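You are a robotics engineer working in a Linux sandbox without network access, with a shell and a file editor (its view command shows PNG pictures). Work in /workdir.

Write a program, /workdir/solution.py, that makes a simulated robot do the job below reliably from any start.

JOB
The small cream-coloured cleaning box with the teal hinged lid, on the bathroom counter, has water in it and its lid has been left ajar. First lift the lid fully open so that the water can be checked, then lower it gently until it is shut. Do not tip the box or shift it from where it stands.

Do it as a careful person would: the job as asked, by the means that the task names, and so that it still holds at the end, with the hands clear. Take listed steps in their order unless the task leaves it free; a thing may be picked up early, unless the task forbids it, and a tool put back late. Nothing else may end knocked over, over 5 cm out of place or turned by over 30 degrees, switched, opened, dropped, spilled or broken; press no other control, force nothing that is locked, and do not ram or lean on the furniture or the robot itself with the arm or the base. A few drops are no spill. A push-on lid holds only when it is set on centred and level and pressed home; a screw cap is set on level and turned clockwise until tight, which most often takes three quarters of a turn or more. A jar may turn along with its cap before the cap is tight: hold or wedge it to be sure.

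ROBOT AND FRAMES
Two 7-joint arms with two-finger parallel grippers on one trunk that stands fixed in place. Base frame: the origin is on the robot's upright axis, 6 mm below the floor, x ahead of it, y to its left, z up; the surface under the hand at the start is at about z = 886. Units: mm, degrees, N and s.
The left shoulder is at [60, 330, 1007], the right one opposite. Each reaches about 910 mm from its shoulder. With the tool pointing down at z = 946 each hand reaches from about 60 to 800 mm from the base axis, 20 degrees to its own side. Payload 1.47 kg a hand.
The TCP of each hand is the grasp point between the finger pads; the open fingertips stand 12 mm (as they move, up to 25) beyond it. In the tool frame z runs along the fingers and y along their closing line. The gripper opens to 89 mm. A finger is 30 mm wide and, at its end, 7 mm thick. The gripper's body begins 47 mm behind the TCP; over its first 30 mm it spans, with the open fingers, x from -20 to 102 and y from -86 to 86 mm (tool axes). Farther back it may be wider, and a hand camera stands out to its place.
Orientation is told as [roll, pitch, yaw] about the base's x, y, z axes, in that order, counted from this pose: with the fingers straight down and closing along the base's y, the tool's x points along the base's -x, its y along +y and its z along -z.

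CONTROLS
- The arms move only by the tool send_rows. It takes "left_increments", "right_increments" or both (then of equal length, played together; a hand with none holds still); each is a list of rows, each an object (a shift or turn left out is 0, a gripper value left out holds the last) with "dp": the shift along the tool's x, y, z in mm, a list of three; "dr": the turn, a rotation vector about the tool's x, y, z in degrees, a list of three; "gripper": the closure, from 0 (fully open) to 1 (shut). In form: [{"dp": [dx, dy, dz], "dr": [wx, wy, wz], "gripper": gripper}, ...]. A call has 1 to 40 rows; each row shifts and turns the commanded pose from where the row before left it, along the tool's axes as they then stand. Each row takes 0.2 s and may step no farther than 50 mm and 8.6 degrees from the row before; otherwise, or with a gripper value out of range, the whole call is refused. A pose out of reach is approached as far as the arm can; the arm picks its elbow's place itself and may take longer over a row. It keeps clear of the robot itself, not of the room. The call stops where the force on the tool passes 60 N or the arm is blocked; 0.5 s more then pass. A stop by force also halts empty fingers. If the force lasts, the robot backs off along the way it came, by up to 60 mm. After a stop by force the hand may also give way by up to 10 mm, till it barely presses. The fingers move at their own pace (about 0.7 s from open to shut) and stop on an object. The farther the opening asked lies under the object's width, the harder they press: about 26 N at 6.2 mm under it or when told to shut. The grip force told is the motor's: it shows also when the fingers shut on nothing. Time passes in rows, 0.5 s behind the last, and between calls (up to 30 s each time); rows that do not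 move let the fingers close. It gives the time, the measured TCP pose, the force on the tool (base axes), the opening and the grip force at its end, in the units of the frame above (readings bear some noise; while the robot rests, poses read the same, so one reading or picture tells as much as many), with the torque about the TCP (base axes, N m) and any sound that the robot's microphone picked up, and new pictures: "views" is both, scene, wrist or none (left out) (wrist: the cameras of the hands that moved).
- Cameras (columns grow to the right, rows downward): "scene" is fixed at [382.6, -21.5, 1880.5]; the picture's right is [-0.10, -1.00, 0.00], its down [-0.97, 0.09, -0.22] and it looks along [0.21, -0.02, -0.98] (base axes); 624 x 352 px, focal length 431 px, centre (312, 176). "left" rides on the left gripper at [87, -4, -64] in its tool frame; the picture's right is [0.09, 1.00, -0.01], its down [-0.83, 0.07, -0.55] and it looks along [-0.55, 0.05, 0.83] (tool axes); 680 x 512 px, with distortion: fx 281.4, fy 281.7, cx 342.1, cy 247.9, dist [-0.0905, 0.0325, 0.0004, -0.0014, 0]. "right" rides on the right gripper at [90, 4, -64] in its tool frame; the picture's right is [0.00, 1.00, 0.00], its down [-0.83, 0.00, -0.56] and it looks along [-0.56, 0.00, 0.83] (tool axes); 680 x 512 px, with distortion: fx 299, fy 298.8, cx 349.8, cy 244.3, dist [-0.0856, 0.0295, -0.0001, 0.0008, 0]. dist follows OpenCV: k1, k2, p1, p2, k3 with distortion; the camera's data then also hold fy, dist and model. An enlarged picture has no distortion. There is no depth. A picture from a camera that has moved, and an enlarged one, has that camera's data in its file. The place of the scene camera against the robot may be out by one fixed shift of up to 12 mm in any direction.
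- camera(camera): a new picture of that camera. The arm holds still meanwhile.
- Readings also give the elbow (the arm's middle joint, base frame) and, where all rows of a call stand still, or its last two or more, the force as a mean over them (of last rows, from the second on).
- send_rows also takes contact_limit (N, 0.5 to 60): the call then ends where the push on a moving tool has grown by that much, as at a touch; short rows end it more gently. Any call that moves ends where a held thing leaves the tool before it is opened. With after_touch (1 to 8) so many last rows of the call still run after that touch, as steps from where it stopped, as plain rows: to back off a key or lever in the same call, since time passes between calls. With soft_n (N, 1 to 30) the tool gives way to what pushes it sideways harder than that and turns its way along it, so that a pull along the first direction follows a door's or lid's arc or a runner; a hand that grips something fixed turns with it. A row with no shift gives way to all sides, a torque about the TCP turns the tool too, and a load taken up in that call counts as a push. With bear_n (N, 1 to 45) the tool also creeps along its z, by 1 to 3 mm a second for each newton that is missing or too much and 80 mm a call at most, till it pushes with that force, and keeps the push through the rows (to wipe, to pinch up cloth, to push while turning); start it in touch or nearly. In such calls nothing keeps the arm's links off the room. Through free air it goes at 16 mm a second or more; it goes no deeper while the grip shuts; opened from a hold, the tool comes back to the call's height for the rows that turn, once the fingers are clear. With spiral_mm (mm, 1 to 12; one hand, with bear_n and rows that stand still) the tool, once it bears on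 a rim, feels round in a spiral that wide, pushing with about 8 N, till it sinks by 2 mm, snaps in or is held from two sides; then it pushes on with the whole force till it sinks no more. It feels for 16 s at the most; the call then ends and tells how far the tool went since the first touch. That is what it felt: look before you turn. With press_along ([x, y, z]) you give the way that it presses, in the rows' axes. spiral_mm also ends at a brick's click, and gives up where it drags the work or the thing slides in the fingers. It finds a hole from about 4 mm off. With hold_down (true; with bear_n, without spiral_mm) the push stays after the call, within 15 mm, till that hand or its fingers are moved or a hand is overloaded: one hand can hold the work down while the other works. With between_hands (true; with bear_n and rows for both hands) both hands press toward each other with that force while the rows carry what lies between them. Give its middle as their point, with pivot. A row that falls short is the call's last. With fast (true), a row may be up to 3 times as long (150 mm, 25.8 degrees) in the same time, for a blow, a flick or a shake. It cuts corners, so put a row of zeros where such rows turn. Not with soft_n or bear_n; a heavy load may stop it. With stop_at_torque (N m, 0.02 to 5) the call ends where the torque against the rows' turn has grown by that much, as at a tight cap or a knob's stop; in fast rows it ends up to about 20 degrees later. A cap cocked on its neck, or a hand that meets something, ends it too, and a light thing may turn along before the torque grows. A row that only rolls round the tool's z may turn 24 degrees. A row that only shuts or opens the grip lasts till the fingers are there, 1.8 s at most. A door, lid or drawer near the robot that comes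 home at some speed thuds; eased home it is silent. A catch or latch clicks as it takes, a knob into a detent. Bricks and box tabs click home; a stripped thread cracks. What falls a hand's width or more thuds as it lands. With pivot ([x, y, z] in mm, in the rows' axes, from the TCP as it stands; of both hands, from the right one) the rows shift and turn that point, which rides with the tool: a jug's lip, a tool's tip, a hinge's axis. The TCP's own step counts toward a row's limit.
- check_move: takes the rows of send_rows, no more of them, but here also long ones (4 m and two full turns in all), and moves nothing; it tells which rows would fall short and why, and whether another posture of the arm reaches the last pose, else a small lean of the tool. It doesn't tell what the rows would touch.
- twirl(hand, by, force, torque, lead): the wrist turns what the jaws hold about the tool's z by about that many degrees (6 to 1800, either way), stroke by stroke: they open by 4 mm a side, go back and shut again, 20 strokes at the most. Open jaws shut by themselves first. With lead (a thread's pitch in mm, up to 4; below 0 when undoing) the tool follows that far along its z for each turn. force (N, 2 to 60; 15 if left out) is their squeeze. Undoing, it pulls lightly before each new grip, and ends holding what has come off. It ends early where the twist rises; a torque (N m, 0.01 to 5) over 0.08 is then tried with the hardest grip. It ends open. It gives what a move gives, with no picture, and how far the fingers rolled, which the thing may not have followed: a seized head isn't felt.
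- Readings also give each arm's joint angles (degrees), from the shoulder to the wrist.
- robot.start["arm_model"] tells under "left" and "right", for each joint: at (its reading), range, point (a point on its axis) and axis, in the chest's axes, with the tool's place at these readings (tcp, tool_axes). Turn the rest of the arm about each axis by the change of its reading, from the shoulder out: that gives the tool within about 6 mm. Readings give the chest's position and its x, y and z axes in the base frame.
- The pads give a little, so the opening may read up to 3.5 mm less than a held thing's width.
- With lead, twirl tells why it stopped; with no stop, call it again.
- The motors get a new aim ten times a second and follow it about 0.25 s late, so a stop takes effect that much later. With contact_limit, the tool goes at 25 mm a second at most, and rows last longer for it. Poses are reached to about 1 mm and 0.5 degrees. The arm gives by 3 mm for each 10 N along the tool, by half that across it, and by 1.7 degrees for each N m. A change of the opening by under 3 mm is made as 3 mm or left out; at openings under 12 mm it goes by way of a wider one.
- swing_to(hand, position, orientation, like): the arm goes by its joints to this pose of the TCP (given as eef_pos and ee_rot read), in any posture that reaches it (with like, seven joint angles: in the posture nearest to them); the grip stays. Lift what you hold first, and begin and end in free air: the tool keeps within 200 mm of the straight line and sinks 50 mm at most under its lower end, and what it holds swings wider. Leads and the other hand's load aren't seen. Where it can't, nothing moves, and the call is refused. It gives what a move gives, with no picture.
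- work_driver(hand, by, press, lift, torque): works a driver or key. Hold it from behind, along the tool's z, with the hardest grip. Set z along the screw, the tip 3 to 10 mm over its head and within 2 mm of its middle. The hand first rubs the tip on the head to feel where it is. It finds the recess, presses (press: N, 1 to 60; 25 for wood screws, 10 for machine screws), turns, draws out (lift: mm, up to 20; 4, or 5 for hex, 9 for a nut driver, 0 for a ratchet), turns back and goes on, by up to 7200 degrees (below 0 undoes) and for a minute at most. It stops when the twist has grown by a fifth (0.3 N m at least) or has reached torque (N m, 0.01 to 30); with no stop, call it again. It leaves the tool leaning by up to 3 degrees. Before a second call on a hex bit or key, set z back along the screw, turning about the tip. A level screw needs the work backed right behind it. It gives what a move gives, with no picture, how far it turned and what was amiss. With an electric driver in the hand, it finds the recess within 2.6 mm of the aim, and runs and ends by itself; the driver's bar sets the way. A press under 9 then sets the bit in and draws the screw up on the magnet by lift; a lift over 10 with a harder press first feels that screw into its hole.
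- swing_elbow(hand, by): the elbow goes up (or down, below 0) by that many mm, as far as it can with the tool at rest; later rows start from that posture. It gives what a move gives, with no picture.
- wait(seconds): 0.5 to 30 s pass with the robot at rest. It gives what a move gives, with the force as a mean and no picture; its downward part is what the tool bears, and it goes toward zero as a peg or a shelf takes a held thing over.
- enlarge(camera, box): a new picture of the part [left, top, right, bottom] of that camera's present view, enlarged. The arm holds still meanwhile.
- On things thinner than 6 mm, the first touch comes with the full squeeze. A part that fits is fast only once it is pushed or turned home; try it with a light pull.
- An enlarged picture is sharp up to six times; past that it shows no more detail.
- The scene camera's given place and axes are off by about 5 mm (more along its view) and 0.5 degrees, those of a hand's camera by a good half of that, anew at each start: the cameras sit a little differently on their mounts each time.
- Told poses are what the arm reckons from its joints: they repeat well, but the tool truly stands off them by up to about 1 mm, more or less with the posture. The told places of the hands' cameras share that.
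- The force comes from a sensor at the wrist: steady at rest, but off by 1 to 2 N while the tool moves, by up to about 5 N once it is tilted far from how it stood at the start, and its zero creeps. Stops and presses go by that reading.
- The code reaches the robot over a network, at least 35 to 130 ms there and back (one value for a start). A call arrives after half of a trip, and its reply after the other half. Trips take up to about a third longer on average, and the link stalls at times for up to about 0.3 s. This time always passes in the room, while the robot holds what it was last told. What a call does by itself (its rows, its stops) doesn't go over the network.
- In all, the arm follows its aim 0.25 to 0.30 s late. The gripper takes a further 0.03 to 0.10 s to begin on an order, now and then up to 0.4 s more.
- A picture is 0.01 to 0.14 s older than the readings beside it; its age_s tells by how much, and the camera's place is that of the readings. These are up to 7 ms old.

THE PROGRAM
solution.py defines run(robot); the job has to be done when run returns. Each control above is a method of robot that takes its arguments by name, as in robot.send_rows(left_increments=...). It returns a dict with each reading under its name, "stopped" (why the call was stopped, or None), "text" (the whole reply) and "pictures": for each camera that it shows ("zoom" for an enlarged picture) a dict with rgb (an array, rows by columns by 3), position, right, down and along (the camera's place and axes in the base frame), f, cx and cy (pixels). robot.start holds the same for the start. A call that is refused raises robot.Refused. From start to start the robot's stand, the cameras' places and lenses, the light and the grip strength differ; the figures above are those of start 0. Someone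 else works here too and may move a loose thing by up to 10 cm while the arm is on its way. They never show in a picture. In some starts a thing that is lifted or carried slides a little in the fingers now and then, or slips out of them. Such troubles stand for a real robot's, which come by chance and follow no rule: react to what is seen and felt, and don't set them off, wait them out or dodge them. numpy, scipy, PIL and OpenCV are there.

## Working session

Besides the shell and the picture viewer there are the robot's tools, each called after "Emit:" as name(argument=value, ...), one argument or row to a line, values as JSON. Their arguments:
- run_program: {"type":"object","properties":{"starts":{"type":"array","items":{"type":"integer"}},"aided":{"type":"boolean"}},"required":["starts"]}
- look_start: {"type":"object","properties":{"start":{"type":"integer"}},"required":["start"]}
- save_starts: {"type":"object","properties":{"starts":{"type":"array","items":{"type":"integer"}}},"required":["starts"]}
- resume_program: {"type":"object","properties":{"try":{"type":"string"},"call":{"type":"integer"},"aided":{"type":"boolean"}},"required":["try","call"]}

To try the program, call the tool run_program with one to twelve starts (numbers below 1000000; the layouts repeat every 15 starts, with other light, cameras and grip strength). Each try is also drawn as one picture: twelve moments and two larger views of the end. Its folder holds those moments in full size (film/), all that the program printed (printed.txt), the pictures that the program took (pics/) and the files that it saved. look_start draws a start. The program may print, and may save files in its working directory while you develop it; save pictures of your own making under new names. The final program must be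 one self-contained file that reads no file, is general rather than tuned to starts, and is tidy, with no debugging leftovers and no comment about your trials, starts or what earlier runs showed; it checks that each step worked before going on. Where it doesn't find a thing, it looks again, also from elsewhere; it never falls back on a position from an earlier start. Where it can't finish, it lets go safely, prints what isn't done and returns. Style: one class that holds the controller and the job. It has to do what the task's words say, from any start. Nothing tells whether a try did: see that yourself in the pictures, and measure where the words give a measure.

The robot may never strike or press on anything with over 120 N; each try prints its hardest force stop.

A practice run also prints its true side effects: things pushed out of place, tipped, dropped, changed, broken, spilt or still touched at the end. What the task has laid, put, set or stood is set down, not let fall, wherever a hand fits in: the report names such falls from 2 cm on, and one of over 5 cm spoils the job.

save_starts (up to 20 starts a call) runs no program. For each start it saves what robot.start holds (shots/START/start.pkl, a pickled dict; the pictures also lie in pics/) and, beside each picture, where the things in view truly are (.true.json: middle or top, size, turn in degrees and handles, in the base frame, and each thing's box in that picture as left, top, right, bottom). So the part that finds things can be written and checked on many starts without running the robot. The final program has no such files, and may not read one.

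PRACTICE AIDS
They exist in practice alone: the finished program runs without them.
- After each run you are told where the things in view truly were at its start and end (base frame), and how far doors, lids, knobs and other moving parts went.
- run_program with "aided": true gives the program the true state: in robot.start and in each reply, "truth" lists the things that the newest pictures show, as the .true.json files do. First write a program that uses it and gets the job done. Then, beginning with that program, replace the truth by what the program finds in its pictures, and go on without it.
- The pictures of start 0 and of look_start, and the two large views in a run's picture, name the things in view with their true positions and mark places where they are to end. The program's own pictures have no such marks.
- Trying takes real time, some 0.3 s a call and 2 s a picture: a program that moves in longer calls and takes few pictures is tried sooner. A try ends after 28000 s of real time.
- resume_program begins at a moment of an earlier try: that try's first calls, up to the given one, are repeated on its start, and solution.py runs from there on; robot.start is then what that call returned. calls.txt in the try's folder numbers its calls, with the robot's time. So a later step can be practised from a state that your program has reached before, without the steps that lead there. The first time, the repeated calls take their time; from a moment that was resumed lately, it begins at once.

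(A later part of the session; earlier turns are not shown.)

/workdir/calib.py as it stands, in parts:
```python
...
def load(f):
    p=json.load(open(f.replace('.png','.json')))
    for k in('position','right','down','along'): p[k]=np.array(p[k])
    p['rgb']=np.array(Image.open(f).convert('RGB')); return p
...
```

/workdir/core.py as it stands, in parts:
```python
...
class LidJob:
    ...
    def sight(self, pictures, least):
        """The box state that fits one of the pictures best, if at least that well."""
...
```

```bash
cd /workdir && cat core.py && cat dev.py && ls && ls runs | tail -30
```

```text
"""Lift the lid of the cleaning box fully open, then ease it shut.

The box is found by fitting the outlines of its lid, tab, display and button to a
picture. The lid stays where it is put, so it is steered with the shut fingertips
instead of being gripped: that way the hand cannot drag the box along. Both ends
of the lid's travel are felt for in tiny steps and then confirmed by camera.

Box frame: origin in the middle of the hinge, x toward the back, y along the
hinge, z up. A box state is [x, y, z, yaw, lid angle]. Units: mm, degrees, N, s.
"""
import cv2
import numpy as np
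from scipy.ndimage import map_coordinates
from scipy.optimize import least_squares
from scipy.spatial.transform import Rotation


class LidJob:
    # Parts of the lid: spans out from the hinge, along the hinge and through the lid.
    PLATE = ((2.0, 120.0), (-98.8, 98.8), (-5.0, 1.3))
    TAB = ((120.0, 133.5), (-24.5, 24.5), (-4.0, -0.2))
    TAB_END, UNDERSIDE, TOPSIDE = 135.0, -5.0, 1.0
    FULLY_OPEN = 98.0
    # Marks on the control panel, in the box frame.
    DISPLAY = ((-160.8, -139.3), (5.1, 54.7), (-64.9,))
    BUTTON, BUTTON_RADIUS, BUTTON_HEIGHT = (-150.0, -54.9, -64.4), 10.4, 4.4

    # Shut fingers: how far they stand beyond the TCP, and half their width.
    FINGER_TIP, FINGER_HALF = 25.0, 15.0
    # How steeply the fingers point below the horizontal while they work the lid.
    SLOPE = 45.0
    # Viewpoints: x and z of the TCP in the box frame, and the fingers' slope.
    HIGH_VIEW, LOW_VIEW = (-225.0, 205.0, 78.0), (-210.0, 75.0, 43.0)
    SIDE = {"left": 1.0, "right": -1.0}
    GUARD_FORCE = 3.5
    TRIES = 4

    def __init__(self, robot):
        self.robot = robot
        self.reading = robot.start
        self.hand = None
        self.box = None
        self.camera_error = np.zeros(3)
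        self.far_slope = self.SLOPE
        self.hinge_drag = 0.0
        self.at_lid = False

    # ------------------------------------------------------------------ the job

    def run(self):
        left_to_do = "the lid has been neither opened fully nor shut"
        try:
            self.find_box(self.robot.start["pictures"].values())
            self.survey()
            self.work_lid(self.lift_lid, self.FULLY_OPEN)
            left_to_do = "the lid has been opened fully but is not shut"
            self.reading = self.robot.wait(seconds=2.0)  # the water lies open to view
            self.work_lid(self.lower_lid, 0.0)
            print("Done: the lid was opened fully and is now shut.")
        except (RuntimeError, self.robot.Refused) as trouble:
            print(f"Not done: {left_to_do} ({trouble}).")
        try:
            self.let_go()
            if self.hand:
                self.park(self.hand)
        except (RuntimeError, self.robot.Refused) as trouble:
            print(f"The hand could not be drawn back all the way ({trouble}).")

    def work_lid(self, stroke, goal):
        """Repeat a stroke until both touch and camera put the lid at the goal angle."""
        for _ in range(self.TRIES):
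            felt = stroke()
            self.let_go()
            seen, _ = self.look(self.HIGH_VIEW)
            if felt and self.in_place(seen) and abs(seen[4] - goal) < 3.0:
                self.box[4] = goal
                return
            self.survey()
            if felt and abs(self.box[4] - goal) < 3.0:
                return
        raise RuntimeError(f"it stands at {self.box[4]:.0f} degrees")

    def lift_lid(self):
        """Push the lid up from below. True if its end stop was felt."""
        first = self.box[4] - 5.0
        under = self.lifting_pose(first)
        self.travel([self.drawn_back(under, 40.0)])
        self.at_lid = True
        if not self.glide([under]):
            return False
        seen, _ = self.look()
        if seen is not None and not self.in_place(seen):
            return False

        midway = max(first, self.FULLY_OPEN - 18.0)
        if not self.glide(self.arc(self.lifting_pose, first, midway)):
            return False
        loaded = self.force_after()
        if not self.glide([self.lifting_pose(midway - 2.0)]):
            return False
        free = self.force_after()
        self.hinge_drag = max(0.0, (free - loaded) @ self.lid_normal(midway))

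        if not self.glide(self.arc(self.lifting_pose, midway - 2.0, self.FULLY_OPEN - 4.0), 10.0):
            return False
        onward = self.lid_normal(self.FULLY_OPEN)
        if not self.feel(onward, free, self.hinge_drag + 0.8, step=0.4):
            return False
        # The touch places the hinge more exactly than the camera does.
        slip = (self.pose(self.hand)[0] - self.lifting_pose(self.FULLY_OPEN)[0]) @ onward
        self.box[:3] += slip * onward
        return True

    def lower_lid(self):
        """Reach over the tab and bring the lid down slowly. True if its seat was felt."""
        first = self.box[4] + 5.5
        behind = self.lowering_pose(first)
        outward = self.lid_normal(first - 90.0)
        over = (behind[0] + 20.0 * outward, behind[1])
        self.travel([self.drawn_back(over, 50.0)])
        self.at_lid = True
        nearly = min(first, 12.0)
        if not (self.glide([over, behind])
                and self.glide(self.arc(self.lowering_pose, first, nearly))
                and self.glide(self.arc(self.lowering_pose, nearly, 3.0), 6.0)):
            return False
        return self.feel(-self.lid_normal(0.0), self.force_after(), 2.5, step=0.7)

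    def let_go(self):
        """Slide the fingers lengthwise away from the lid."""
        if self.at_lid:
            self.move(self.hand, [self.drawn_back(self.pose(self.hand), 50.0)], speed=40.0)
            self.at_lid = False

    # ------------------------------------------------- where the fingers belong

    @staticmethod
    def yawed(yaw):
        return Rotation.from_euler("z", yaw, degrees=True).as_matrix()

    @staticmethod
    def lid_axes(angle):
        """Columns: out from the hinge, along it and up through the lid, in the box frame."""
        c, s = np.cos(np.radians(angle)), np.sin(np.radians(angle))
        return np.array([[-c, 0.0, s], [0.0, 1.0, 0.0], [s, 0.0, c]])

    @staticmethod
    def tool_axes(slope, yaw):
        turn = Rotation.from_euler("yz", [slope - 90.0, yaw], degrees=True)
        return turn.as_matrix() @ np.diag([-1.0, 1.0, -1.0])

    @staticmethod
    def drawn_back(pose, by):
        return pose[0] - by * pose[1][:, 2], pose[1]

    @staticmethod
    def arc(pose_at, first, last):
        count = max(1, int(np.ceil(abs(last - first) / 2.0)))
        return [pose_at(angle) for angle in np.linspace(first, last, count + 1)[1:]]

    def lid_normal(self, angle):
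        return self.yawed(self.box[3]) @ self.lid_axes(angle)[:, 2]

    def slope_at(self, angle):
        return np.interp(angle, [50.0, 76.0], [self.SLOPE, self.far_slope])

    def finger_pose(self, angle, face, overlap, heading, edge):
        """Pose with one edge of the fingertips lying `overlap` beyond the tab's end."""
        corner = self.lid_axes(angle) @ [self.TAB_END, 0.0, face]
        corner -= overlap * self.lid_axes(heading)[:, 0]
        axes = self.tool_axes(self.slope_at(angle), self.box[3])
        place = self.box[:3] + self.yawed(self.box[3]) @ corner
        return place - axes @ [edge, 0.0, self.FINGER_TIP], axes

    def lifting_pose(self, angle):
        """The tab rides on the fingers until the lid is steeper; then their tips push it."""
        overlap = np.interp(angle, [5.0, 19.0], [9.0, 25.0])
        heading = max(angle, self.slope_at(angle))
        return self.finger_pose(angle, self.UNDERSIDE, overlap, heading, -self.FINGER_HALF)

    def lowering_pose(self, angle):
        """The fingers draw the tab along until the lid is flatter; then their tips press it.

        While the lid is steep they slide outward over the tab, so that they cannot wedge.
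        """
        overlap = np.interp(angle, [48.0, 68.0, 76.0, 98.0], [26.0, 16.0, 16.0, 21.0])
        heading = min(angle, self.slope_at(angle))
        return self.finger_pose(angle, self.TOPSIDE, overlap, heading, self.FINGER_HALF)

    def fit_slope_to_reach(self):
        """Take the steepest slope at which the arm easily reaches behind the open lid."""
        for self.far_slope in np.arange(self.SLOPE, 24.0, -3.0):
            place, axes = self.lowering_pose(self.FULLY_OPEN + 5.5)
            rows = self.rows(self.hand, [(place + [10.0, 0.0, 20.0], axes)], 2000.0, 180.0)
            reply = self.robot.check_move(**{f"{self.hand}_increments": rows})
            if "fall short" not in reply["text"]:
                return
        raise RuntimeError("the box is out of reach")

    # ------------------------------------------------------------- arm control

    def pose(self, hand):
        turn = Rotation.from_euler("xyz", self.reading[f"{hand}_ee_rot"], degrees=True)
        place = np.array(self.reading[f"{hand}_eef_pos"], float)
        return place, turn.as_matrix() @ self.tool_axes(90.0, 0.0)

    def rows(self, hand, poses, step, turn):
        """Rows that lead through the poses, none longer than `step` and `turn`."""
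        place, axes = self.pose(hand)
        rows = []
        for goal, goal_axes in poses:
            spin = Rotation.from_matrix(axes.T @ goal_axes).as_rotvec(degrees=True)
            size = max(np.linalg.norm(goal - place) / step, np.linalg.norm(spin) / turn)
            count = max(1, int(np.ceil(size)))
            for _ in range(count):
                rows.append({"dp": (axes.T @ (goal - place) / count).tolist(),
                             "dr": (spin / count).tolist(), "gripper": 1.0})
                axes = axes @ Rotation.from_rotvec(spin / count, degrees=True).as_matrix()
            place = goal
        return rows

    def move(self, hand, poses, speed=150.0, **options):
        """Go through the poses with shut fingers. True if the last one was reached."""
        rows = self.rows(hand, poses, 0.2 * speed, 6.0)
        for first in range(0, len(rows), 40):
            part = {f"{hand}_increments": rows[first:first + 40]}
            self.reading = self.robot.send_rows(**part, **options)
            if self.reading["stopped"]:
                return False
        return np.linalg.norm(self.pose(hand)[0] - poses[-1][0]) < 6.0

    def travel(self, poses):
        """Move through free air."""
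        if not self.move(self.hand, poses, speed=100.0):
            raise RuntimeError("the arm did not get to the box")

    def glide(self, poses, speed=25.0):
        """Move at the lid, stopping at anything stiffer than its hinge."""
        return self.move(self.hand, poses, speed, contact_limit=self.GUARD_FORCE + self.hinge_drag)

    def park(self, hand):
        side = self.SIDE[hand]
        rest = np.array([320.0, 330.0 * side, 1260.0]), self.tool_axes(80.0, 0.0)
        if not self.move(hand, [rest]) and self.reading["stopped"]:
            raise RuntimeError(f"the {hand} arm is blocked")

    def force_after(self, shift=(0.0, 0.0, 0.0)):
        """Shift the tool a little and give the force on it once it rests."""
        rows = [{"dp": (self.pose(self.hand)[1].T @ shift).tolist()}, {}, {}, {}, {}]
        self.reading = self.robot.send_rows(**{f"{self.hand}_increments": rows})
        force = self.reading.get(f"{self.hand}_mean force", self.reading[f"{self.hand}_ft_force"])
        return np.array(force, float)

    def feel(self, direction, free, threshold, step):
        """Creep along until the push, counted from the `free` reading, passes the threshold."""
        for _ in range(int(18.0 / step)):
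            if (free - self.force_after(step * direction)) @ direction > threshold:
                return True
        return False

    # --------------------------------------------------------- finding the box

    def find_box(self, pictures=()):
        """Place the box roughly, looking around if need be, and give it to the nearer hand."""
        self.box = self.sight(pictures, least=0.4)
        lookouts = [(hand, y, yaw) for y, yaw in ((120.0, -10.0), (330.0, -15.0), (330.0, 25.0))
                    for hand in self.SIDE]
        while self.box is None:
            if not lookouts:
                raise RuntimeError("the box was not found")
            hand, y, yaw = lookouts.pop(0)
            side = self.SIDE[hand]
            self.move(hand, [(np.array([430.0, y * side, 1250.0]), self.tool_axes(75.0, yaw * side))])
            self.box = self.sight([self.picture(hand), self.picture("scene")], least=0.4)
            self.park(hand)
        self.hand, idle = ("left", "right") if self.box[1] > 0.0 else ("right", "left")
        self.park(idle)

    def survey(self):
        """Measure the box from two viewpoints, which also shows how far the camera is off."""
        self.camera_error = np.zeros(3)
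        for aside in (0.0, 0.0, 35.0, -35.0, 60.0):
            high, high_axes = self.look(self.HIGH_VIEW, aside)
            if high is None:
                self.park(self.hand)
                self.find_box()
                continue
            self.box = high
            low, low_axes = self.look(self.LOW_VIEW, 0.5 * aside)
            if self.in_place(low, within=15.0) and abs(low[4] - high[4]) < 4.0:
                break
        else:
            raise RuntimeError("no two views of the box agree")
        change = high_axes - low_axes
        self.camera_error = np.linalg.solve(change.T @ change + 0.04 * np.eye(3),
                                            change.T @ (high - low)[:3])
        self.box = 0.5 * (high + low)
        self.box[:3] = low[:3] - low_axes @ self.camera_error
        self.fit_slope_to_reach()

    def look(self, view=None, aside=0.0):
        """The box state that the working hand sees (or None), and the tool's axes there."""
        if view:
            x, z, slope = view
            place = self.box[:3] + self.yawed(self.box[3]) @ [x, aside * self.SIDE[self.hand], z]
            self.move(self.hand, [(place, self.tool_axes(slope, self.box[3]))], speed=120.0)
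            if self.reading["stopped"]:
                raise RuntimeError("the arm is blocked")
        self.reading = self.robot.wait(seconds=0.5)
        axes = self.pose(self.hand)[1]
        seen = self.sight([self.picture(self.hand)], least=0.55)
        if seen is not None:
            seen[:3] -= axes @ self.camera_error
        return seen, axes

    def in_place(self, seen, within=9.0):
        return (seen is not None and np.linalg.norm(seen[:3] - self.box[:3]) < within
                and abs(seen[3] - self.box[3]) < 3.0)

    def picture(self, camera):
        return self.robot.camera(camera=camera)["pictures"][camera]

    # ------------------------------------------------------------------- vision

    def sight(self, pictures, least):
        """The box state that fits one of the pictures best, if at least that well."""
        best = None
        for picture in pictures:
            rgb = cv2.GaussianBlur(np.asarray(picture["rgb"], np.float32), (0, 0), 0.8)
            red, green = rgb[..., 0].copy(), rgb[..., 1].copy()
            teal = green - red * float(np.median(green / (red + 1.0)))
            for guess in self.guesses(picture, green, teal):
                state, quality = self.refine(picture, red, teal, guess)
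                if quality > least:
                    best, least = state, quality
        return best

    def guesses(self, picture, green, teal):
        """Rough box states, each from a glowing patch and a teal spot beside it."""
        window = np.ones((15, 15))
        glow = np.minimum(2.0 * teal, cv2.morphologyEx(green, cv2.MORPH_TOPHAT, window))
        digits = cv2.dilate((glow > 0.45 * glow.max()).astype(np.uint8), np.ones((5, 13)))
        displays = self.blobs(digits, np.maximum(glow, 0.0) ** 2)[:4]
        spots = [spot for level in (12.0, 30.0) for spot in self.blobs(teal > level, teal)[:30]]
        display = self.corners(self.DISPLAY).mean(axis=0)
        spacing = display[1] - self.BUTTON[1]
        found = []
        for toward_display in self.rays(picture, displays):
            for toward_spot in self.rays(picture, spots):
                if max(toward_display[2], toward_spot[2]) > -0.1:
                    continue
                across = toward_spot / toward_spot[2] - toward_display / toward_display[2]
                drop = spacing / max(np.linalg.norm(across), 1e-6)
                yaw = np.degrees(np.arctan2(-across[0], across[1]))
                place = picture["position"] - drop * toward_display / toward_display[2]
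                if abs(yaw) < 50.0 and 830.0 < place[2] < 1030.0 and drop > 40.0:
                    hinge = place - self.yawed(yaw) @ display
                    states = [np.array([*hinge, yaw, angle]) for angle in range(0, 101, 2)]
                    scores = [self.lid_contrast(picture, teal, state) for state in states]
                    found.append((max(scores), states[int(np.argmax(scores))]))
        return [state for _, state in sorted(found, key=lambda item: -item[0])[:3]]

    @staticmethod
    def blobs(mask, weight):
        """Centres of the mask's patches, the weightiest first."""
        count, labels, stats, centres = cv2.connectedComponentsWithStats(mask.astype(np.uint8))
        mass = np.bincount(labels.ravel(), weight.ravel(), count)
        return [centres[i] + 0.5 for i in np.argsort(-mass) if i and stats[i, cv2.CC_STAT_AREA] > 15]

    def lid_contrast(self, picture, teal, state):
        """How much more teal the picture is just inside the lid's outline than just outside."""
        total = 0.0
        for part in self.parts(state)[:2]:
            _, pixels, normals = self.outline(picture, part)
            profile = self.profiles(teal, pixels, normals, np.array([-5.0, -3.0, -1.0, 3.0, 5.0]))
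            step = profile[:, :3].max(axis=1) - np.maximum(profile[:, 3:].mean(axis=1), 0.0)
            total += np.clip(step, 0.0, 25.0).mean()
        return total

    def refine(self, picture, red, teal, state):
        """Draw the model's outlines onto the picture's edges; also give the share that match."""
        depth = (self.parts(state)[2][0] - picture["position"]) @ picture["along"]
        per_mm = picture["f"] / max(depth, 100.0)
        # The display is a dark patch once its digits are wiped out.
        stroke = int(7.0 * per_mm) | 1
        dark = -0.5 * cv2.morphologyEx(red, cv2.MORPH_OPEN, np.ones((stroke, stroke)))
        images = teal, teal, dark, teal
        for reach in np.maximum(2.5, per_mm * np.array([5.0, 4.0, 3.0, 2.0, 2.0])):
            parts = self.parts(state)
            edges = [self.edges(picture, image, part, reach) for image, part in zip(images, parts)]

            def misses(trial):
                return [((self.project(picture, mix @ part) - found) * normals).sum(axis=1) * clear
                        for part, (mix, found, normals, clear) in zip(self.parts(trial), edges)]

            state = least_squares(lambda trial: np.concatenate(misses(trial)), state,
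                                  loss="cauchy", f_scale=0.25 * reach, max_nfev=15).x
        shares = [np.mean(edge[3] & (np.abs(miss) < 1.5)) for edge, miss in zip(edges, misses(state))]
        return state, np.dot(shares, [0.4, 0.2, 0.25, 0.15])

    def edges(self, picture, image, part, reach):
        """For points along a part's outline, the picture's strongest edge within reach."""
        mix, pixels, normals = self.outline(picture, part)
        offsets = np.linspace(-reach, reach, 41)
        fall = (self.profiles(image, pixels, normals, offsets - 1.0)
                - self.profiles(image, pixels, normals, offsets + 1.0))
        best = offsets[fall.argmax(axis=1)]
        inside = np.all((pixels > reach) & (pixels < np.array(image.shape[::-1]) - reach), axis=1)
        clear = inside & (fall.max(axis=1) > 5.0) & (np.abs(best) < reach)
        return mix, pixels + best[:, None] * normals, normals, clear

    def outline(self, picture, part):
        """Points round a convex part: as mixes of its corners, in pixels, and their normals."""
        flat = self.project(picture, part)
        ring = cv2.convexHull(flat.astype(np.float32), returnPoints=False)[:, 0]
        following = np.roll(ring, -1)
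        sides = flat[following] - flat[ring]
        lengths = np.linalg.norm(sides, axis=1) + 1e-9
        ends = np.cumsum(lengths)
        count = int(np.clip(ends[-1] / 4.0, 12, 200))
        along = (np.arange(count) + 0.5) * ends[-1] / count
        side = np.searchsorted(ends, along)
        rest = ((ends[side] - along) / lengths[side])[:, None]
        unit = np.eye(len(part))
        mix = rest * unit[ring[side]] + (1.0 - rest) * unit[following[side]]
        normals = sides[side, ::-1] * [1.0, -1.0] / lengths[side, None]
        return mix, self.project(picture, mix @ part), normals

    @staticmethod
    def profiles(image, pixels, normals, offsets):
        at = pixels[:, None] - 0.5 + offsets[:, None] * normals[:, None]
        return map_coordinates(image, [at[..., 1], at[..., 0]], order=1, mode="nearest")

    @staticmethod
    def corners(spans):
        return np.array([[a, b, c] for a in spans[0] for b in spans[1] for c in spans[2]])

    def parts(self, state):
        """Corners of the lid plate, the tab, the display and the button, in the base frame."""
        lid, turn = self.lid_axes(state[4]).T, self.yawed(state[3]).T
        round_twice = np.linspace(0.0, 4.0 * np.pi, 32, endpoint=False)
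        button = np.column_stack([self.BUTTON_RADIUS * np.cos(round_twice),
                                  self.BUTTON_RADIUS * np.sin(round_twice),
                                  self.BUTTON_HEIGHT * np.repeat([-0.5, 0.5], 16)])
        shapes = (self.corners(self.PLATE) @ lid, self.corners(self.TAB) @ lid,
                  self.corners(self.DISPLAY), button + self.BUTTON)
        return [shape @ turn + state[:3] for shape in shapes]

    @staticmethod
    def lens(picture):
        """A camera's axes (as rows), its matrix and its distortion."""
        axes = np.array([picture["right"], picture["down"], picture["along"]], float)
        matrix = np.array([[picture["f"], 0.0, picture["cx"]],
                           [0.0, picture.get("fy", picture["f"]), picture["cy"]], [0.0, 0.0, 1.0]])
        return axes, matrix, np.array(picture.get("dist", np.zeros(5)), float)

    def project(self, picture, points):
        axes, matrix, distortion = self.lens(picture)
        seen = (points - picture["position"]) @ axes.T
        seen[:, 2] = np.maximum(seen[:, 2], 20.0)
        return cv2.projectPoints(seen, np.zeros(3), np.zeros(3), matrix, distortion)[0][:, 0]

    def rays(self, picture, pixels):
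        if not pixels:
            return []
        axes, matrix, distortion = self.lens(picture)
        flat = cv2.undistortPoints(np.array(pixels)[:, None], matrix, distortion)[:, 0]
        return flat @ axes[:2] + axes[2]


def run(robot):
    LidJob(robot).run()


import pickle
np.set_printoptions(suppress=True, precision=1, linewidth=200)
class Dev(LidJob):
    n=0; T=None; log=[]
    def say(s,*a): open('log.txt','a').write(' '.join(map(str,a))+'\n')
    def truth(s,r):
        for l in r.get('truth') or []:
            if l['name']=='ultrasonic cleaner lid':
                s.T=np.array([*l['pivot'],np.degrees(np.arctan2(-l['axis'][0],l['axis'][1])),l['now']])
    def err(s,b): return b if b is None or s.T is None else b-s.T
    def picture(s,c):
        r=s.robot.camera(camera=c); s.truth(r); p=r['pictures'][c]; s.n+=1
        pickle.dump(dict(p,T=s.T,axes=s.pose(s.hand)[1] if s.hand else None),open(f'v{s.n}.pkl','wb')); return p
    def refine(s,*a):
        r=super().refine(*a); s.q.append(round(float(r[1]),2)); return r
    def sight(s,*a,**k):
        s.q=[]; b=super().sight(*a,**k); s.say('sight',s.n,max(s.q,default=0),b,'err',s.err(b)); return b
    def survey(s):
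        super().survey(); s.say('SURVEY',s.err(s.box),'cam',s.camera_error,'slope',s.far_slope,s.hand)
    def move(s,hand,poses,*a,**k):
        ok=super().move(hand,poses,*a,**k)
        if not ok: s.say('MOVE FAILED',s.reading['stopped'],s.pose(hand)[0]-poses[-1][0],s.reading[hand+'_joint angles'],s.reading[hand+'_ft_force'])
        else: s.say('  mv',s.reading['clock'],s.pose(hand)[0]-poses[-1][0],s.reading[hand+'_joint angles'],s.reading[hand+'_elbow'],s.reading[hand+'_ft_force'])
        s.odd(); return ok
    def odd(s):
        for l in s.reading['text'].split('\n'):
            if not l.startswith(('left','right','chest','clock')): s.say('TEXT',l)
    def force_after(s,*a):
        f=super().force_after(*a); s.log.append((f,s.pose(s.hand)[0])); s.odd(); return f
    def feel(s,d,free,th,step):
        s.log=[]; p=s.pose(s.hand)[0]; ok=super().feel(d,free,th,step)
        s.say('FEEL',ok,round(th,2),np.array([(free-f)@d for f,_ in s.log]),'\n    pos',np.array([(q-p)@d for _,q in s.log]))
        if s.T is not None:
            r=s.robot.camera(camera=s.hand)
            s.say('  TRUE',[(x.get('now'),x.get('pivot'),x.get('tilt'),x.get('foot_top_z')) for x in r['truth'] if x['name'] in('ultrasonic cleaner','ultrasonic cleaner lid')])
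        return ok
    def lift_lid(s):
        ok=super().lift_lid(); s.say('LIFT',ok,s.err(s.box)[:4]); return ok
def run(robot):
    d=Dev(robot); d.truth(robot.start); d.run()
calib.py
core.py
dev.py
e1.py
e2.py
e3.py
e4.py
e5.py
e6.py
lay.py
lib.py
m1.png
m_scene.png
m_wrist.png
mont.py
ov.py
ov2.py
pics
runs
shots
solution.py
start0
tr.py
tri.py
tri2.py
tv.py
002_start0
003_start0
005_start0
006_start0
007_start3
008_start0
008_start3
008_start7
009_start1
009_start11
009_start14
009_start15
009_start19
009_start3
009_start5
009_start6
009_start7
009_start9
```

```bash
cd /workdir && cat calib.py ov2.py e6.py; cat runs/009_start1/log.txt
```

```text
from lib import *
import json,glob,re
from PIL import Image
from scipy.optimize import least_squares
from scipy.ndimage import map_coordinates
def load(f):
    p=json.load(open(f.replace('.png','.json')))
    for k in('position','right','down','along'): p[k]=np.array(p[k])
    p['rgb']=np.array(Image.open(f).convert('RGB')); return p
views=[(pickle.load(open(f'runs/002_start0/{n}.pkl','rb')),25.) for n in ['az','bz','cz']]
for run in ['005_start0','006_start0']:
    ang=[float(re.search(r'\((-?[\d.]+),',l).group(1)) for l in open(f'runs/{run}/printed.txt') if '##' in l]
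    fs=sorted(glob.glob(f'runs/{run}/pics/*_right.png'))[-len(ang):]
    print(run,len(ang),len(fs))
    for i,(f,a) in enumerate(zip(fs,ang)):
        if run[2]=='5' and i in(0,12,14,18) or run[2]=='6' and i in (8,9,21,23,25,28,30,33): views.append((load(f),a))
H0=np.array([690,-44,997.])
names='r0 r1 w n0 n1 t1 tw tn0 tn1 dx0 dx1 dy0 dy1 dz bx by br bz0 bz1 yaw cx cy cz ca cb cc'.split()
x0=np.array([0,124,97,-4,0,137,25,-5,1,-160,-135,1,54,-65,-149,-55,12,-66,-62,-2.2,0,0,0,0,0,0.])
sig=np.array([3,3,3,.5,.5,3,3,1,1,5,5,5,5,3,.5,.5,2,1,.5,.3,4,4,4,.4,.4,.4])
def parts(x,th):
    d=dict(zip(names,x)); t=np.radians(th); L=np.array([[-np.cos(t),0,np.sin(t)],[0,1,0],[np.sin(t),0,np.cos(t)]])
    bx=lambda a,b,c:np.array([[i,j,k] for i in a for j in b for k in c])
    a=np.linspace(0,2*np.pi,16,endpoint=False)
    P=[bx((d['r0'],d['r1']),(-d['w'],d['w']),(d['n0'],d['n1']))@L,bx((d['r1'],d['t1']),(-d['tw'],d['tw']),(d['tn0'],d['tn1']))@L,
       bx((d['dx0'],d['dx1']),(d['dy0'],d['dy1']),(d['dz'],)),np.array([[d['bx']+d['br']*np.cos(u),d['by']+d['br']*np.sin(u),z] for u in a for z in(d['bz0'],d['bz1'])])]
    B=Rot.from_euler('z',d['yaw'],degrees=True).as_matrix()
    return [p@B.T+H0 for p in P]
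def cam(pic,x):
    A=np.stack([pic['right'],pic['down'],pic['along']],1); q=dict(pic); q['position']=pic['position']+A@x[-6:-3]
    A=A@Rot.from_rotvec(np.radians(x[-3:])).as_matrix(); q['right'],q['down'],q['along']=A.T; return q
def maps(pic):
    f=cv2.GaussianBlur(pic['rgb'].astype(np.float32),(0,0),.8); k=np.median(f[...,1]/(f[...,0]+1))
    n=int(6*pic['f']/max(60,(H0+[-150,30,-65]-pic['position'])@pic['along']))|1
    return f[...,1]-k*f[...,0], -.5*cv2.morphologyEx(f[...,0].copy(),cv2.MORPH_OPEN,np.ones((n,n),np.uint8))
M=[maps(p) for p,_ in views]
x=x0.copy()
for W in (10,8,5,4,3,3):
    obs=[]
    for vi,(pic,th) in enumerate(views):
        c=cam(pic,x); P=parts(x,th); U=[project(c,p) for p in P]; hull=[cv2.convexHull(u.astype(np.float32),returnPoints=False)[:,0] for u in U]
        for k in range(4):
            Wt=[];N=[]
            if ((P[k]-c['position'])@c['along']).min()<30: continue
            for i,j in zip(hull[k],np.roll(hull[k],-1)):
                ln=np.linalg.norm(U[k][i]-U[k][j]); n=int(min(ln,600)/5+.7)
                for s in (np.arange(n)+.5)/max(n,1):
                    w=np.zeros(len(P[k])); w[i]=1-s; w[j]=s; X=w@P[k]; u=project(c,X)[0]; tg=project(c,X+.01*(P[k][j]-P[k][i]))[0]-u; tg/=np.linalg.norm(tg)
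                    if k<2 and cv2.pointPolygonTest(U[1-k][hull[1-k]].astype(np.float32),tuple(map(float,u)),True)>-3: continue
                    if not(12<u[0]<668 and 12<u[1]<500): continue
                    Wt.append(w);N.append([tg[1],-tg[0]])
            if not Wt: continue
            Wt=np.array(Wt);N=np.array(N);u=project(c,Wt@P[k]); s=np.arange(-W,W+.01,.25)
            g=lambda o:map_coordinates(M[vi][k==2],(u[:,None]-.5+N[:,None]*(s+o)[None,:,None]).transpose(2,0,1)[::-1],order=1)
            G=g(-1)-g(1); b=G.argmax(1); ok=(G.max(1)>6)&(b>0)&(b<len(s)-1)
            obs.append((vi,k,Wt[ok],N[ok],(u+N*s[b][:,None])[ok]))
    def res(x):
        C=[(cam(p,x),parts(x,t)) for p,t in views]
        return np.concatenate([((project(C[vi][0],Wt@C[vi][1][k])-f)*N).sum(1) for vi,k,Wt,N,f in obs if len(Wt)]+[(x-x0)/sig*.3]*30)
    r=least_squares(res,x,loss='cauchy',f_scale=.7); x=r.x; print(W,len(r.fun),np.median(abs(r.fun)))
print({n:round(float(v),1) for n,v in zip(names,x)})
Wd=Image.new('RGB',(680*3,513*3))
for q,vi in enumerate([0,1,2,3,5,8,9,12,14]):
    im=views[vi][0]['rgb'].copy(); c=cam(views[vi][0],x); P=parts(x,views[vi][1])
    for v,k,Wt,N,f in obs:
        if v==vi and len(Wt):
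            for u in project(c,Wt@P[k]): cv2.circle(im,tuple(np.round(u).astype(int).tolist()),1,(255,0,0),-1)
    Wd.paste(Image.fromarray(im).rotate(180),(680*(q%3),513*(q//3)))
Wd.save('m1.png')
from ov import *
L=sys.argv[1:]
W=Image.new('RGB',(500*3,375*((len(L)+2)//3)))
for k,a in enumerate(L):
    raw=a.endswith('r'); a=a.rstrip('r'); d,n=a.split(':'); p=pickle.load(open(f'runs/{d}/v{n}.pkl','rb')); print(a,p['T'])
    W.paste(overlay(p,None if raw else j.sight([p],0),(500,375)),(500*(k%3),375*(k//3)))
W.save('m1.png')
def run(robot):
    import io,contextlib
    with contextlib.redirect_stdout(open('log.txt','w')): go(robot)
def go(robot):
    s=Base(robot)
    L=s.lid()
    H=np.array(L['pivot']); yaw=np.degrees(np.arctan2(-L['axis'][0],L['axis'][1])); B=Rot.from_euler('z',yaw,degrees=True).as_matrix()
    h='left' if H[1]>0 else 'right'; o='right' if h=='left' else 'left'; sg=1 if h=='left' else -1
    def tcp(x,z,p): return H+B@np.array([x,0,z]),E(0,p-90,yaw)
    def pose(tip,p,side=0):
        R=E(0,p-90,yaw); return H+B@np.array([tip[0],0,tip[1]])-25*R[:,2]-side*15*R[:,0],R
    def onlid(th,r,n):
        t=np.radians(th); return np.array((-r*np.cos(t)+n*np.sin(t), r*np.sin(t)+n*np.cos(t)))
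    def shot(n,*v):
        s.move(h,[tcp(*v)],step=25,turn=6,grip=0); s.st=robot.wait(seconds=.7)
        r=robot.camera(camera=h); pic=r['pictures'][h]; pic['T']=np.array([*H,yaw,s.lid(r)['now']]); pic['axes']=s.pose(h)[1]; pic['tcp']=s.pose(h)[0]; s.save(pic,n)
    s.move(o,[(np.array([320,-sg*330,1260.]),E(0,-10,0))])
    shot('v1',-215,205,78); shot('v2',-175,145,86); shot('v3',-210,90,43); shot('v4',-207,76,33)
    s.move(h,[pose((-160,50),45,-1)],grip=1,step=10); s.move(h,[pose((-124,17),45,-1)]+[pose(onlid(t,110,-5),45,-1) for t in range(22,97,2)],step=8)
    s.move(h,[pose((-40,140),45,-1)],step=20)
    shot('v5',-215,205,78); shot('v6',-190,170,58)
    s.move(h,[tcp(-300,250,78)])
right at [ 320.  -330.5 1259.9] err [ 0.  -0.5 -0.1] 0.1 F [-0.3, -0.2, 0.3] [42.0, -40.8, -17.1, 100.6, -16.8, 109.1, -159.0] [-44.1, -444.0, 1261.1]
left at [ 502.5   11.2 1189.9] err [ 0.3 -0.4 -0.1] 0.3 F [0.0, 0.1, -0.1] [40.5, 10.3, -1.8, 70.2, -6.9, 90.0, -144.2] [139.9, 263.9, 1286.0]
left at [ 542.6    9.8 1129.7] err [ 0.5 -0.2 -0.3] 0.2 F [0.9, 0.1, -0.4] [35.9, 21.1, -2.2, 63.4, -1.1, 92.0, -148.5] [186.1, 241.1, 1261.1]
left at [ 507.    11.7 1075.3] err [-0.2  0.3  0.3] 0.1 F [0.6, -0.2, -0.3] [39.5, -9.0, 3.1, 124.2, -50.7, 37.3, -105.2] [62.9, 323.9, 1304.9]
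left at [ 509.4   10.9 1060.9] err [-0.8 -0.4 -0.1] 0.3 F [0.4, -0.1, -0.4] [36.7, -8.9, 6.1, 128.7, -73.6, 33.8, -84.1] [62.0, 322.0, 1304.8]
left at [ 529.1   10.3 1042.6] err [ 0.2 -0.2  0.5] 0.3 F [0.0, -0.3, -0.5] [37.1, -3.7, 2.8, 123.0, -51.6, 33.2, -104.7] [84.9, 307.9, 1302.8]
left at [ 695.     4.3 1101.1] err [-0.3  0.4 -0.9] 0.3 F [0.1, 0.0, 0.0] [28.9, 20.4, 2.9, 85.9, -35.3, 38.3, -129.7] [191.0, 255.0, 1262.9]
left at [ 649.3    5.9 1132.3] err [0.5 0.2 0.2] 0.1 F [0.2, 0.0, -0.3] [30.3, 11.7, 4.0, 92.6, -35.9, 41.0, -128.1] [154.0, 271.0, 1282.8]
left at [ 500.9   11.6 1189.2] err [-1.3  0.  -0.8] 0.3 F [-0.4, 0.4, -0.4] [30.3, 9.7, 10.4, 71.4, -9.4, 89.4, -142.6] [142.0, 271.0, 1287.2]
left at [ 528.1   10.9 1155.6] err [0.9 0.3 0.6] 0.2 F [0.1, 0.3, -0.1] [30.4, -2.2, 10.3, 99.2, -22.2, 58.7, -134.0] [90.1, 301.1, 1302.1]
left at [ 416.8   15.1 1235. ] err [-0.4  0.1  0. ] 0.3 F [0.3, -0.2, -0.5] [32.8, -0.2, 13.0, 75.1, -8.3, 96.3, -138.3] [96.1, 293.0, 1300.1]
```

```bash
cd /workdir && cat ov.py && python3 ov2.py 009_start1:1 009_start1:2 009_start1:3 009_start1:4 009_start1:5 009_start1:6 009_start7:3r 009_start7:5r 009_start7:6r
```

```text
import pickle,json,os,time,sys,numpy as np,types,cv2
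from core import LidJob
from PIL import Image
np.set_printoptions(suppress=True,precision=1,linewidth=200)
class J(LidJob):
    def refine(s,*a):
        r=super().refine(*a); print('  guess',a[3],'->',r[0],round(r[1],2)); return r
j=J(types.SimpleNamespace(start=None))
def overlay(p,b,size=(640,480)):
    if b is None: return Image.fromarray(p['rgb']).rotate(180).resize(size)
    U=np.concatenate([j.outline(p,x)[1] for x in j.parts(b)]); c=(U.min(0)+U.max(0))/2; k=min(np.array(size)/(np.ptp(U,axis=0)+30))
    M=np.array([[-k,0,size[0]/2+k*(c[0]-.5)],[0,-k,size[1]/2+k*(c[1]-.5)]])
    im=cv2.warpAffine(p['rgb'],M,size,flags=cv2.INTER_CUBIC)
    for u in (U-.5)@M[:,:2].T+M[:,2]: cv2.circle(im,(int(round(u[0])),int(round(u[1]))),1,(255,0,0),-1)
    return Image.fromarray(im)
if __name__=='__main__':
    W=Image.new('RGB',(1500,375))
    for k,(s,c) in enumerate([(3,'left'),(6,'right'),(12,'scene')]):
        p=pickle.load(open(f'shots/{s}/start.pkl','rb'))['pictures'][c]; print(s,{k:v for k,v in p.items() if k in('f','fy','cx','cy','dist','model')})
        W.paste(overlay(p,j.sight([p],0),(500,375)),(500*k,0))
    W.save('m1.png')
009_start1:1 [717.    3.  985.   -2.3  25. ]
  guess [717.7  -0.4 982.7  -2.6  24. ] -> [716.8   0.5 985.1  -2.4  25.6] 0.83
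  guess [716.5  -7.9 981.   -5.6  26. ] -> [716.7   0.5 985.2  -2.4  25.6] 0.83
  guess [720.3  13.  983.    2.5  24. ] -> [716.7   0.5 985.2  -2.4  25.6] 0.83
009_start1:2 [717.    3.  985.   -2.3  25. ]
  guess [717.6   0.3 982.7  -2.3  24. ] -> [717.6   0.2 984.1  -2.5  26.1] 0.73
  guess [716.4  -7.8 980.3  -5.5  26. ] -> [717.6   0.2 984.1  -2.5  26.1] 0.73
  guess [719.7  13.1 983.7   2.6  24. ] -> [717.6   0.2 984.2  -2.5  26.1] 0.73
009_start1:3 [717.    3.  985.   -2.3  25. ]
  guess [718.6   1.1 983.9  -2.   26. ] -> [720.4   0.5 982.8  -2.3  25.9] 0.72
  guess [718.2  -4.5 983.   -4.2  26. ] -> [720.4   0.5 982.8  -2.4  25.9] 0.72
  guess [716.7  19.1 988.    5.1  24. ] -> [720.4   0.6 982.8  -2.3  25.9] 0.71
009_start1:4 [717.    3.  985.   -2.3  25. ]
  guess [717.8   1.9 985.2  -1.7  26. ] -> [719.8   1.1 984.1  -2.   25.8] 0.63
  guess [717.3  -4.  984.5  -4.1  26. ] -> [720.    0.9 983.9  -2.   25.9] 0.63
  guess [717.6  22.4 987.4   6.2  26. ] -> [720.1   0.6 983.8  -2.1  25.9] 0.62
009_start1:5 [717.    3.  985.   -2.3  96.4]
  guess [717.7  -0.1 981.9  -2.4  98. ] -> [717.9   0.2 982.6  -2.4  98.7] 0.96
  guess [717.7  -2.4 980.8  -3.3  98. ] -> [717.9   0.2 982.6  -2.4  98.7] 0.96
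009_start1:6 [717.    3.  985.   -2.3  96.4]
  guess [718.6   0.1 982.9  -2.5  98. ] -> [718.6   0.2 983.8  -2.6  99. ] 0.91
  guess [718.8  -2.2 981.4  -3.4  98. ] -> [718.6   0.2 983.9  -2.6  99. ] 0.91
  guess [ 805.5  -72.4 1030.6  -42.7   40. ] -> [ 742.9  -81.2 1065.8  -50.1   27.6] 0.14
009_start7:3 [755.  140.  984.    5.8  25. ]
009_start7:5 [755.  140.  984.    5.8  96.1]
009_start7:6 [755.  140.  984.    5.8  96.1]
```

View /workdir/m1.png

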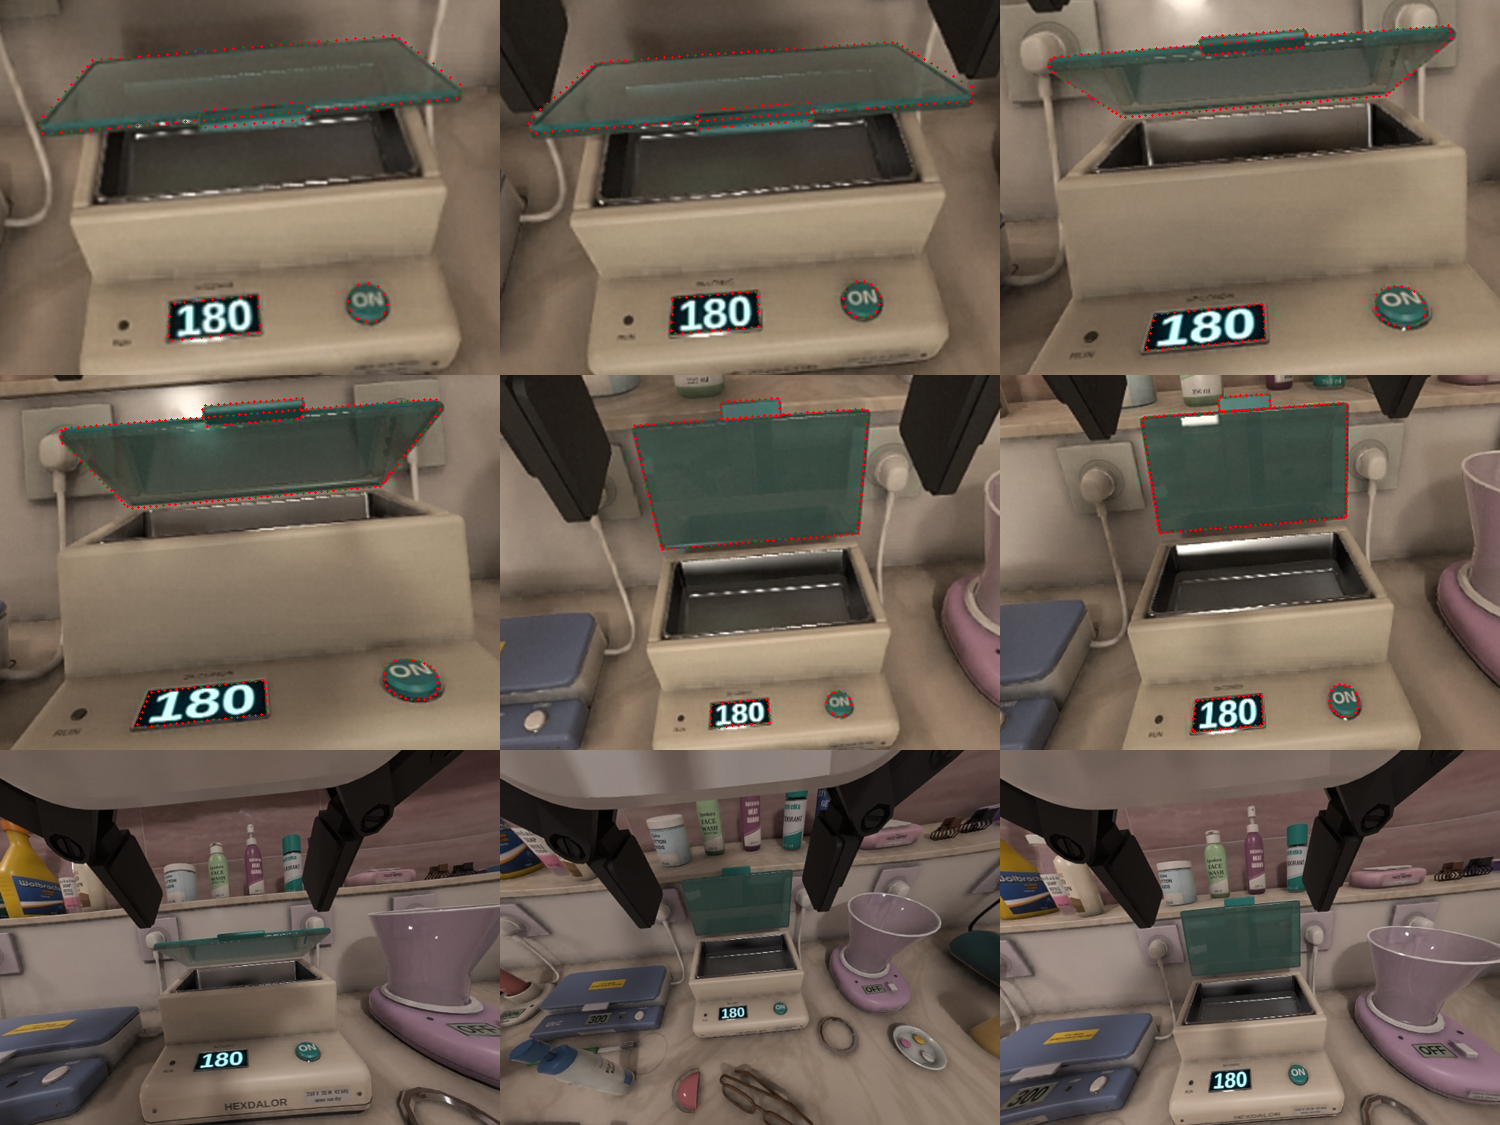

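```bash
cd /workdir && cat > ev9.py <<'EOF'
import pickle,glob,numpy as np,types,sys
from multiprocessing import Pool
from core import LidJob
np.set_printoptions(suppress=True,precision=1,linewidth=200,floatmode='fixed',sign=' ')
class J(LidJob):
    def refine(s,*a):
        r=super().refine(*a); s.q.append(r[1]); return r
def one(d):
    j=J(types.SimpleNamespace(start=None)); out=[]
    for n in range(1,7):
        p=pickle.load(open(f'{d}/v{n}.pkl','rb')); j.q=[]; b=j.sight([p],0); out.append((b-p['T'],max(j.q),p['axes']))
    return out
if __name__=='__main__':
    D=sorted(glob.glob('runs/009_*'))
    R=Pool().map(one,D)
    pickle.dump((D,R),open('ev9.pkl','wb'))
    for n in range(6):
        E=np.array([r[n][0] for r in R]); Q=np.array([r[n][1] for r in R])
        print('v',n+1,'mean',E.mean(0),'sd',E.std(0),'max',abs(E).max(0),'q',round(Q.min(),2),round(Q.mean(),2))
    if len(sys.argv)>1:
        for d,r in zip(D,R):
            print(d[9:].ljust(8),' | '.join(str(x[0]) for x in (r[0],r[2],r[4])))
EOF
nproc; time python3 ev9.py v
```

```text
2
v 1 mean [ 1.3  0.8  0.6  0.0  0.6] sd [ 2.6  2.1  2.5  0.4  0.3] max [ 5.5  4.3  4.8  0.7  1.1] q 0.75 0.81
v 2 mean [ 1.9  0.4 -0.5 -0.1  0.9] sd [ 2.5  2.1  2.4  0.3  0.4] max [ 5.6  3.8  3.8  0.9  1.4] q 0.69 0.73
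v 3 mean [ 4.1  2.1 -1.7  0.7  1.0] sd [ 3.5  2.7  2.6  0.9  0.5] max [ 10.2   6.4   6.2   1.9   1.9] q 0.57 0.63
v 4 mean [ 1.5  3.3  0.6  1.1  0.2] sd [ 4.1  2.7  3.1  0.7  0.9] max [ 6.9  8.4  8.0  2.4  1.9] q 0.55 0.6
v 5 mean [ 2.1  0.9 -1.3  0.1  1.6] sd [ 2.7  2.1  2.8  0.4  0.5] max [ 6.4  4.4  5.5  0.9  2.7] q 0.9 0.93
v 6 mean [ 2.3  0.7 -0.2  0.0  2.3] sd [ 2.9  2.1  2.5  0.4  0.5] max [ 7.1  3.7  4.2  0.8  3.2] q 0.89 0.91
start1   [-0.2 -2.5  0.1 -0.1  0.6] | [ 3.4 -2.5 -2.2 -0.0  0.9] | [ 0.9 -2.8 -2.4 -0.1  2.3]
start11  [ 2.7  0.3  4.5  0.0  0.2] | [ 0.5  4.6  3.9  1.9  0.2] | [ 4.3  0.5  2.2  0.0  2.2]
start14  [ 3.4  0.2  0.8 -0.3  0.9] | [ 9.4  0.3 -1.7 -0.1  1.9] | [ 3.8  0.6 -0.6 -0.0  1.3]
start15  [ 0.9  2.2 -2.6 -0.7  0.6] | [ 6.1  0.1 -6.2 -1.3  1.4] | [ 2.6  1.9 -5.5 -0.9  2.7]
start19  [ 3.0  1.8 -1.8 -0.2  0.2] | [ 3.9  6.4 -1.9  1.7  0.0] | [ 4.3  2.5 -3.9  0.1  1.0]
start3   [ 2.5 -1.9  0.3  0.1  0.4] | [ 4.6  0.5 -2.0  0.9  0.9] | [ 2.7 -1.9 -1.5  0.1  1.5]
start5   [-1.7  3.1 -0.6  0.3  1.1] | [ 2.1  4.1 -3.6  1.0  1.0] | [-1.6  3.0 -2.1  0.3  1.2]
start6   [ 5.5 -0.9 -2.1  0.3  0.6] | [10.2 -0.0 -2.8  0.7  1.4] | [ 6.4 -0.9 -3.6  0.3  1.7]
start7   [-4.0  4.3  2.6  0.4  0.8] | [-1.6  4.9 -1.8  1.1  1.1] | [-3.1  4.4  0.7  0.7  1.4]
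start9   [ 0.6  1.6  4.8  0.5  0.7] | [ 2.6  2.9  1.5  0.9  1.2] | [ 1.1  1.7  4.1  0.5  1.2]
real	0m13.248s
user	0m21.517s
sys	0m0.453s
```

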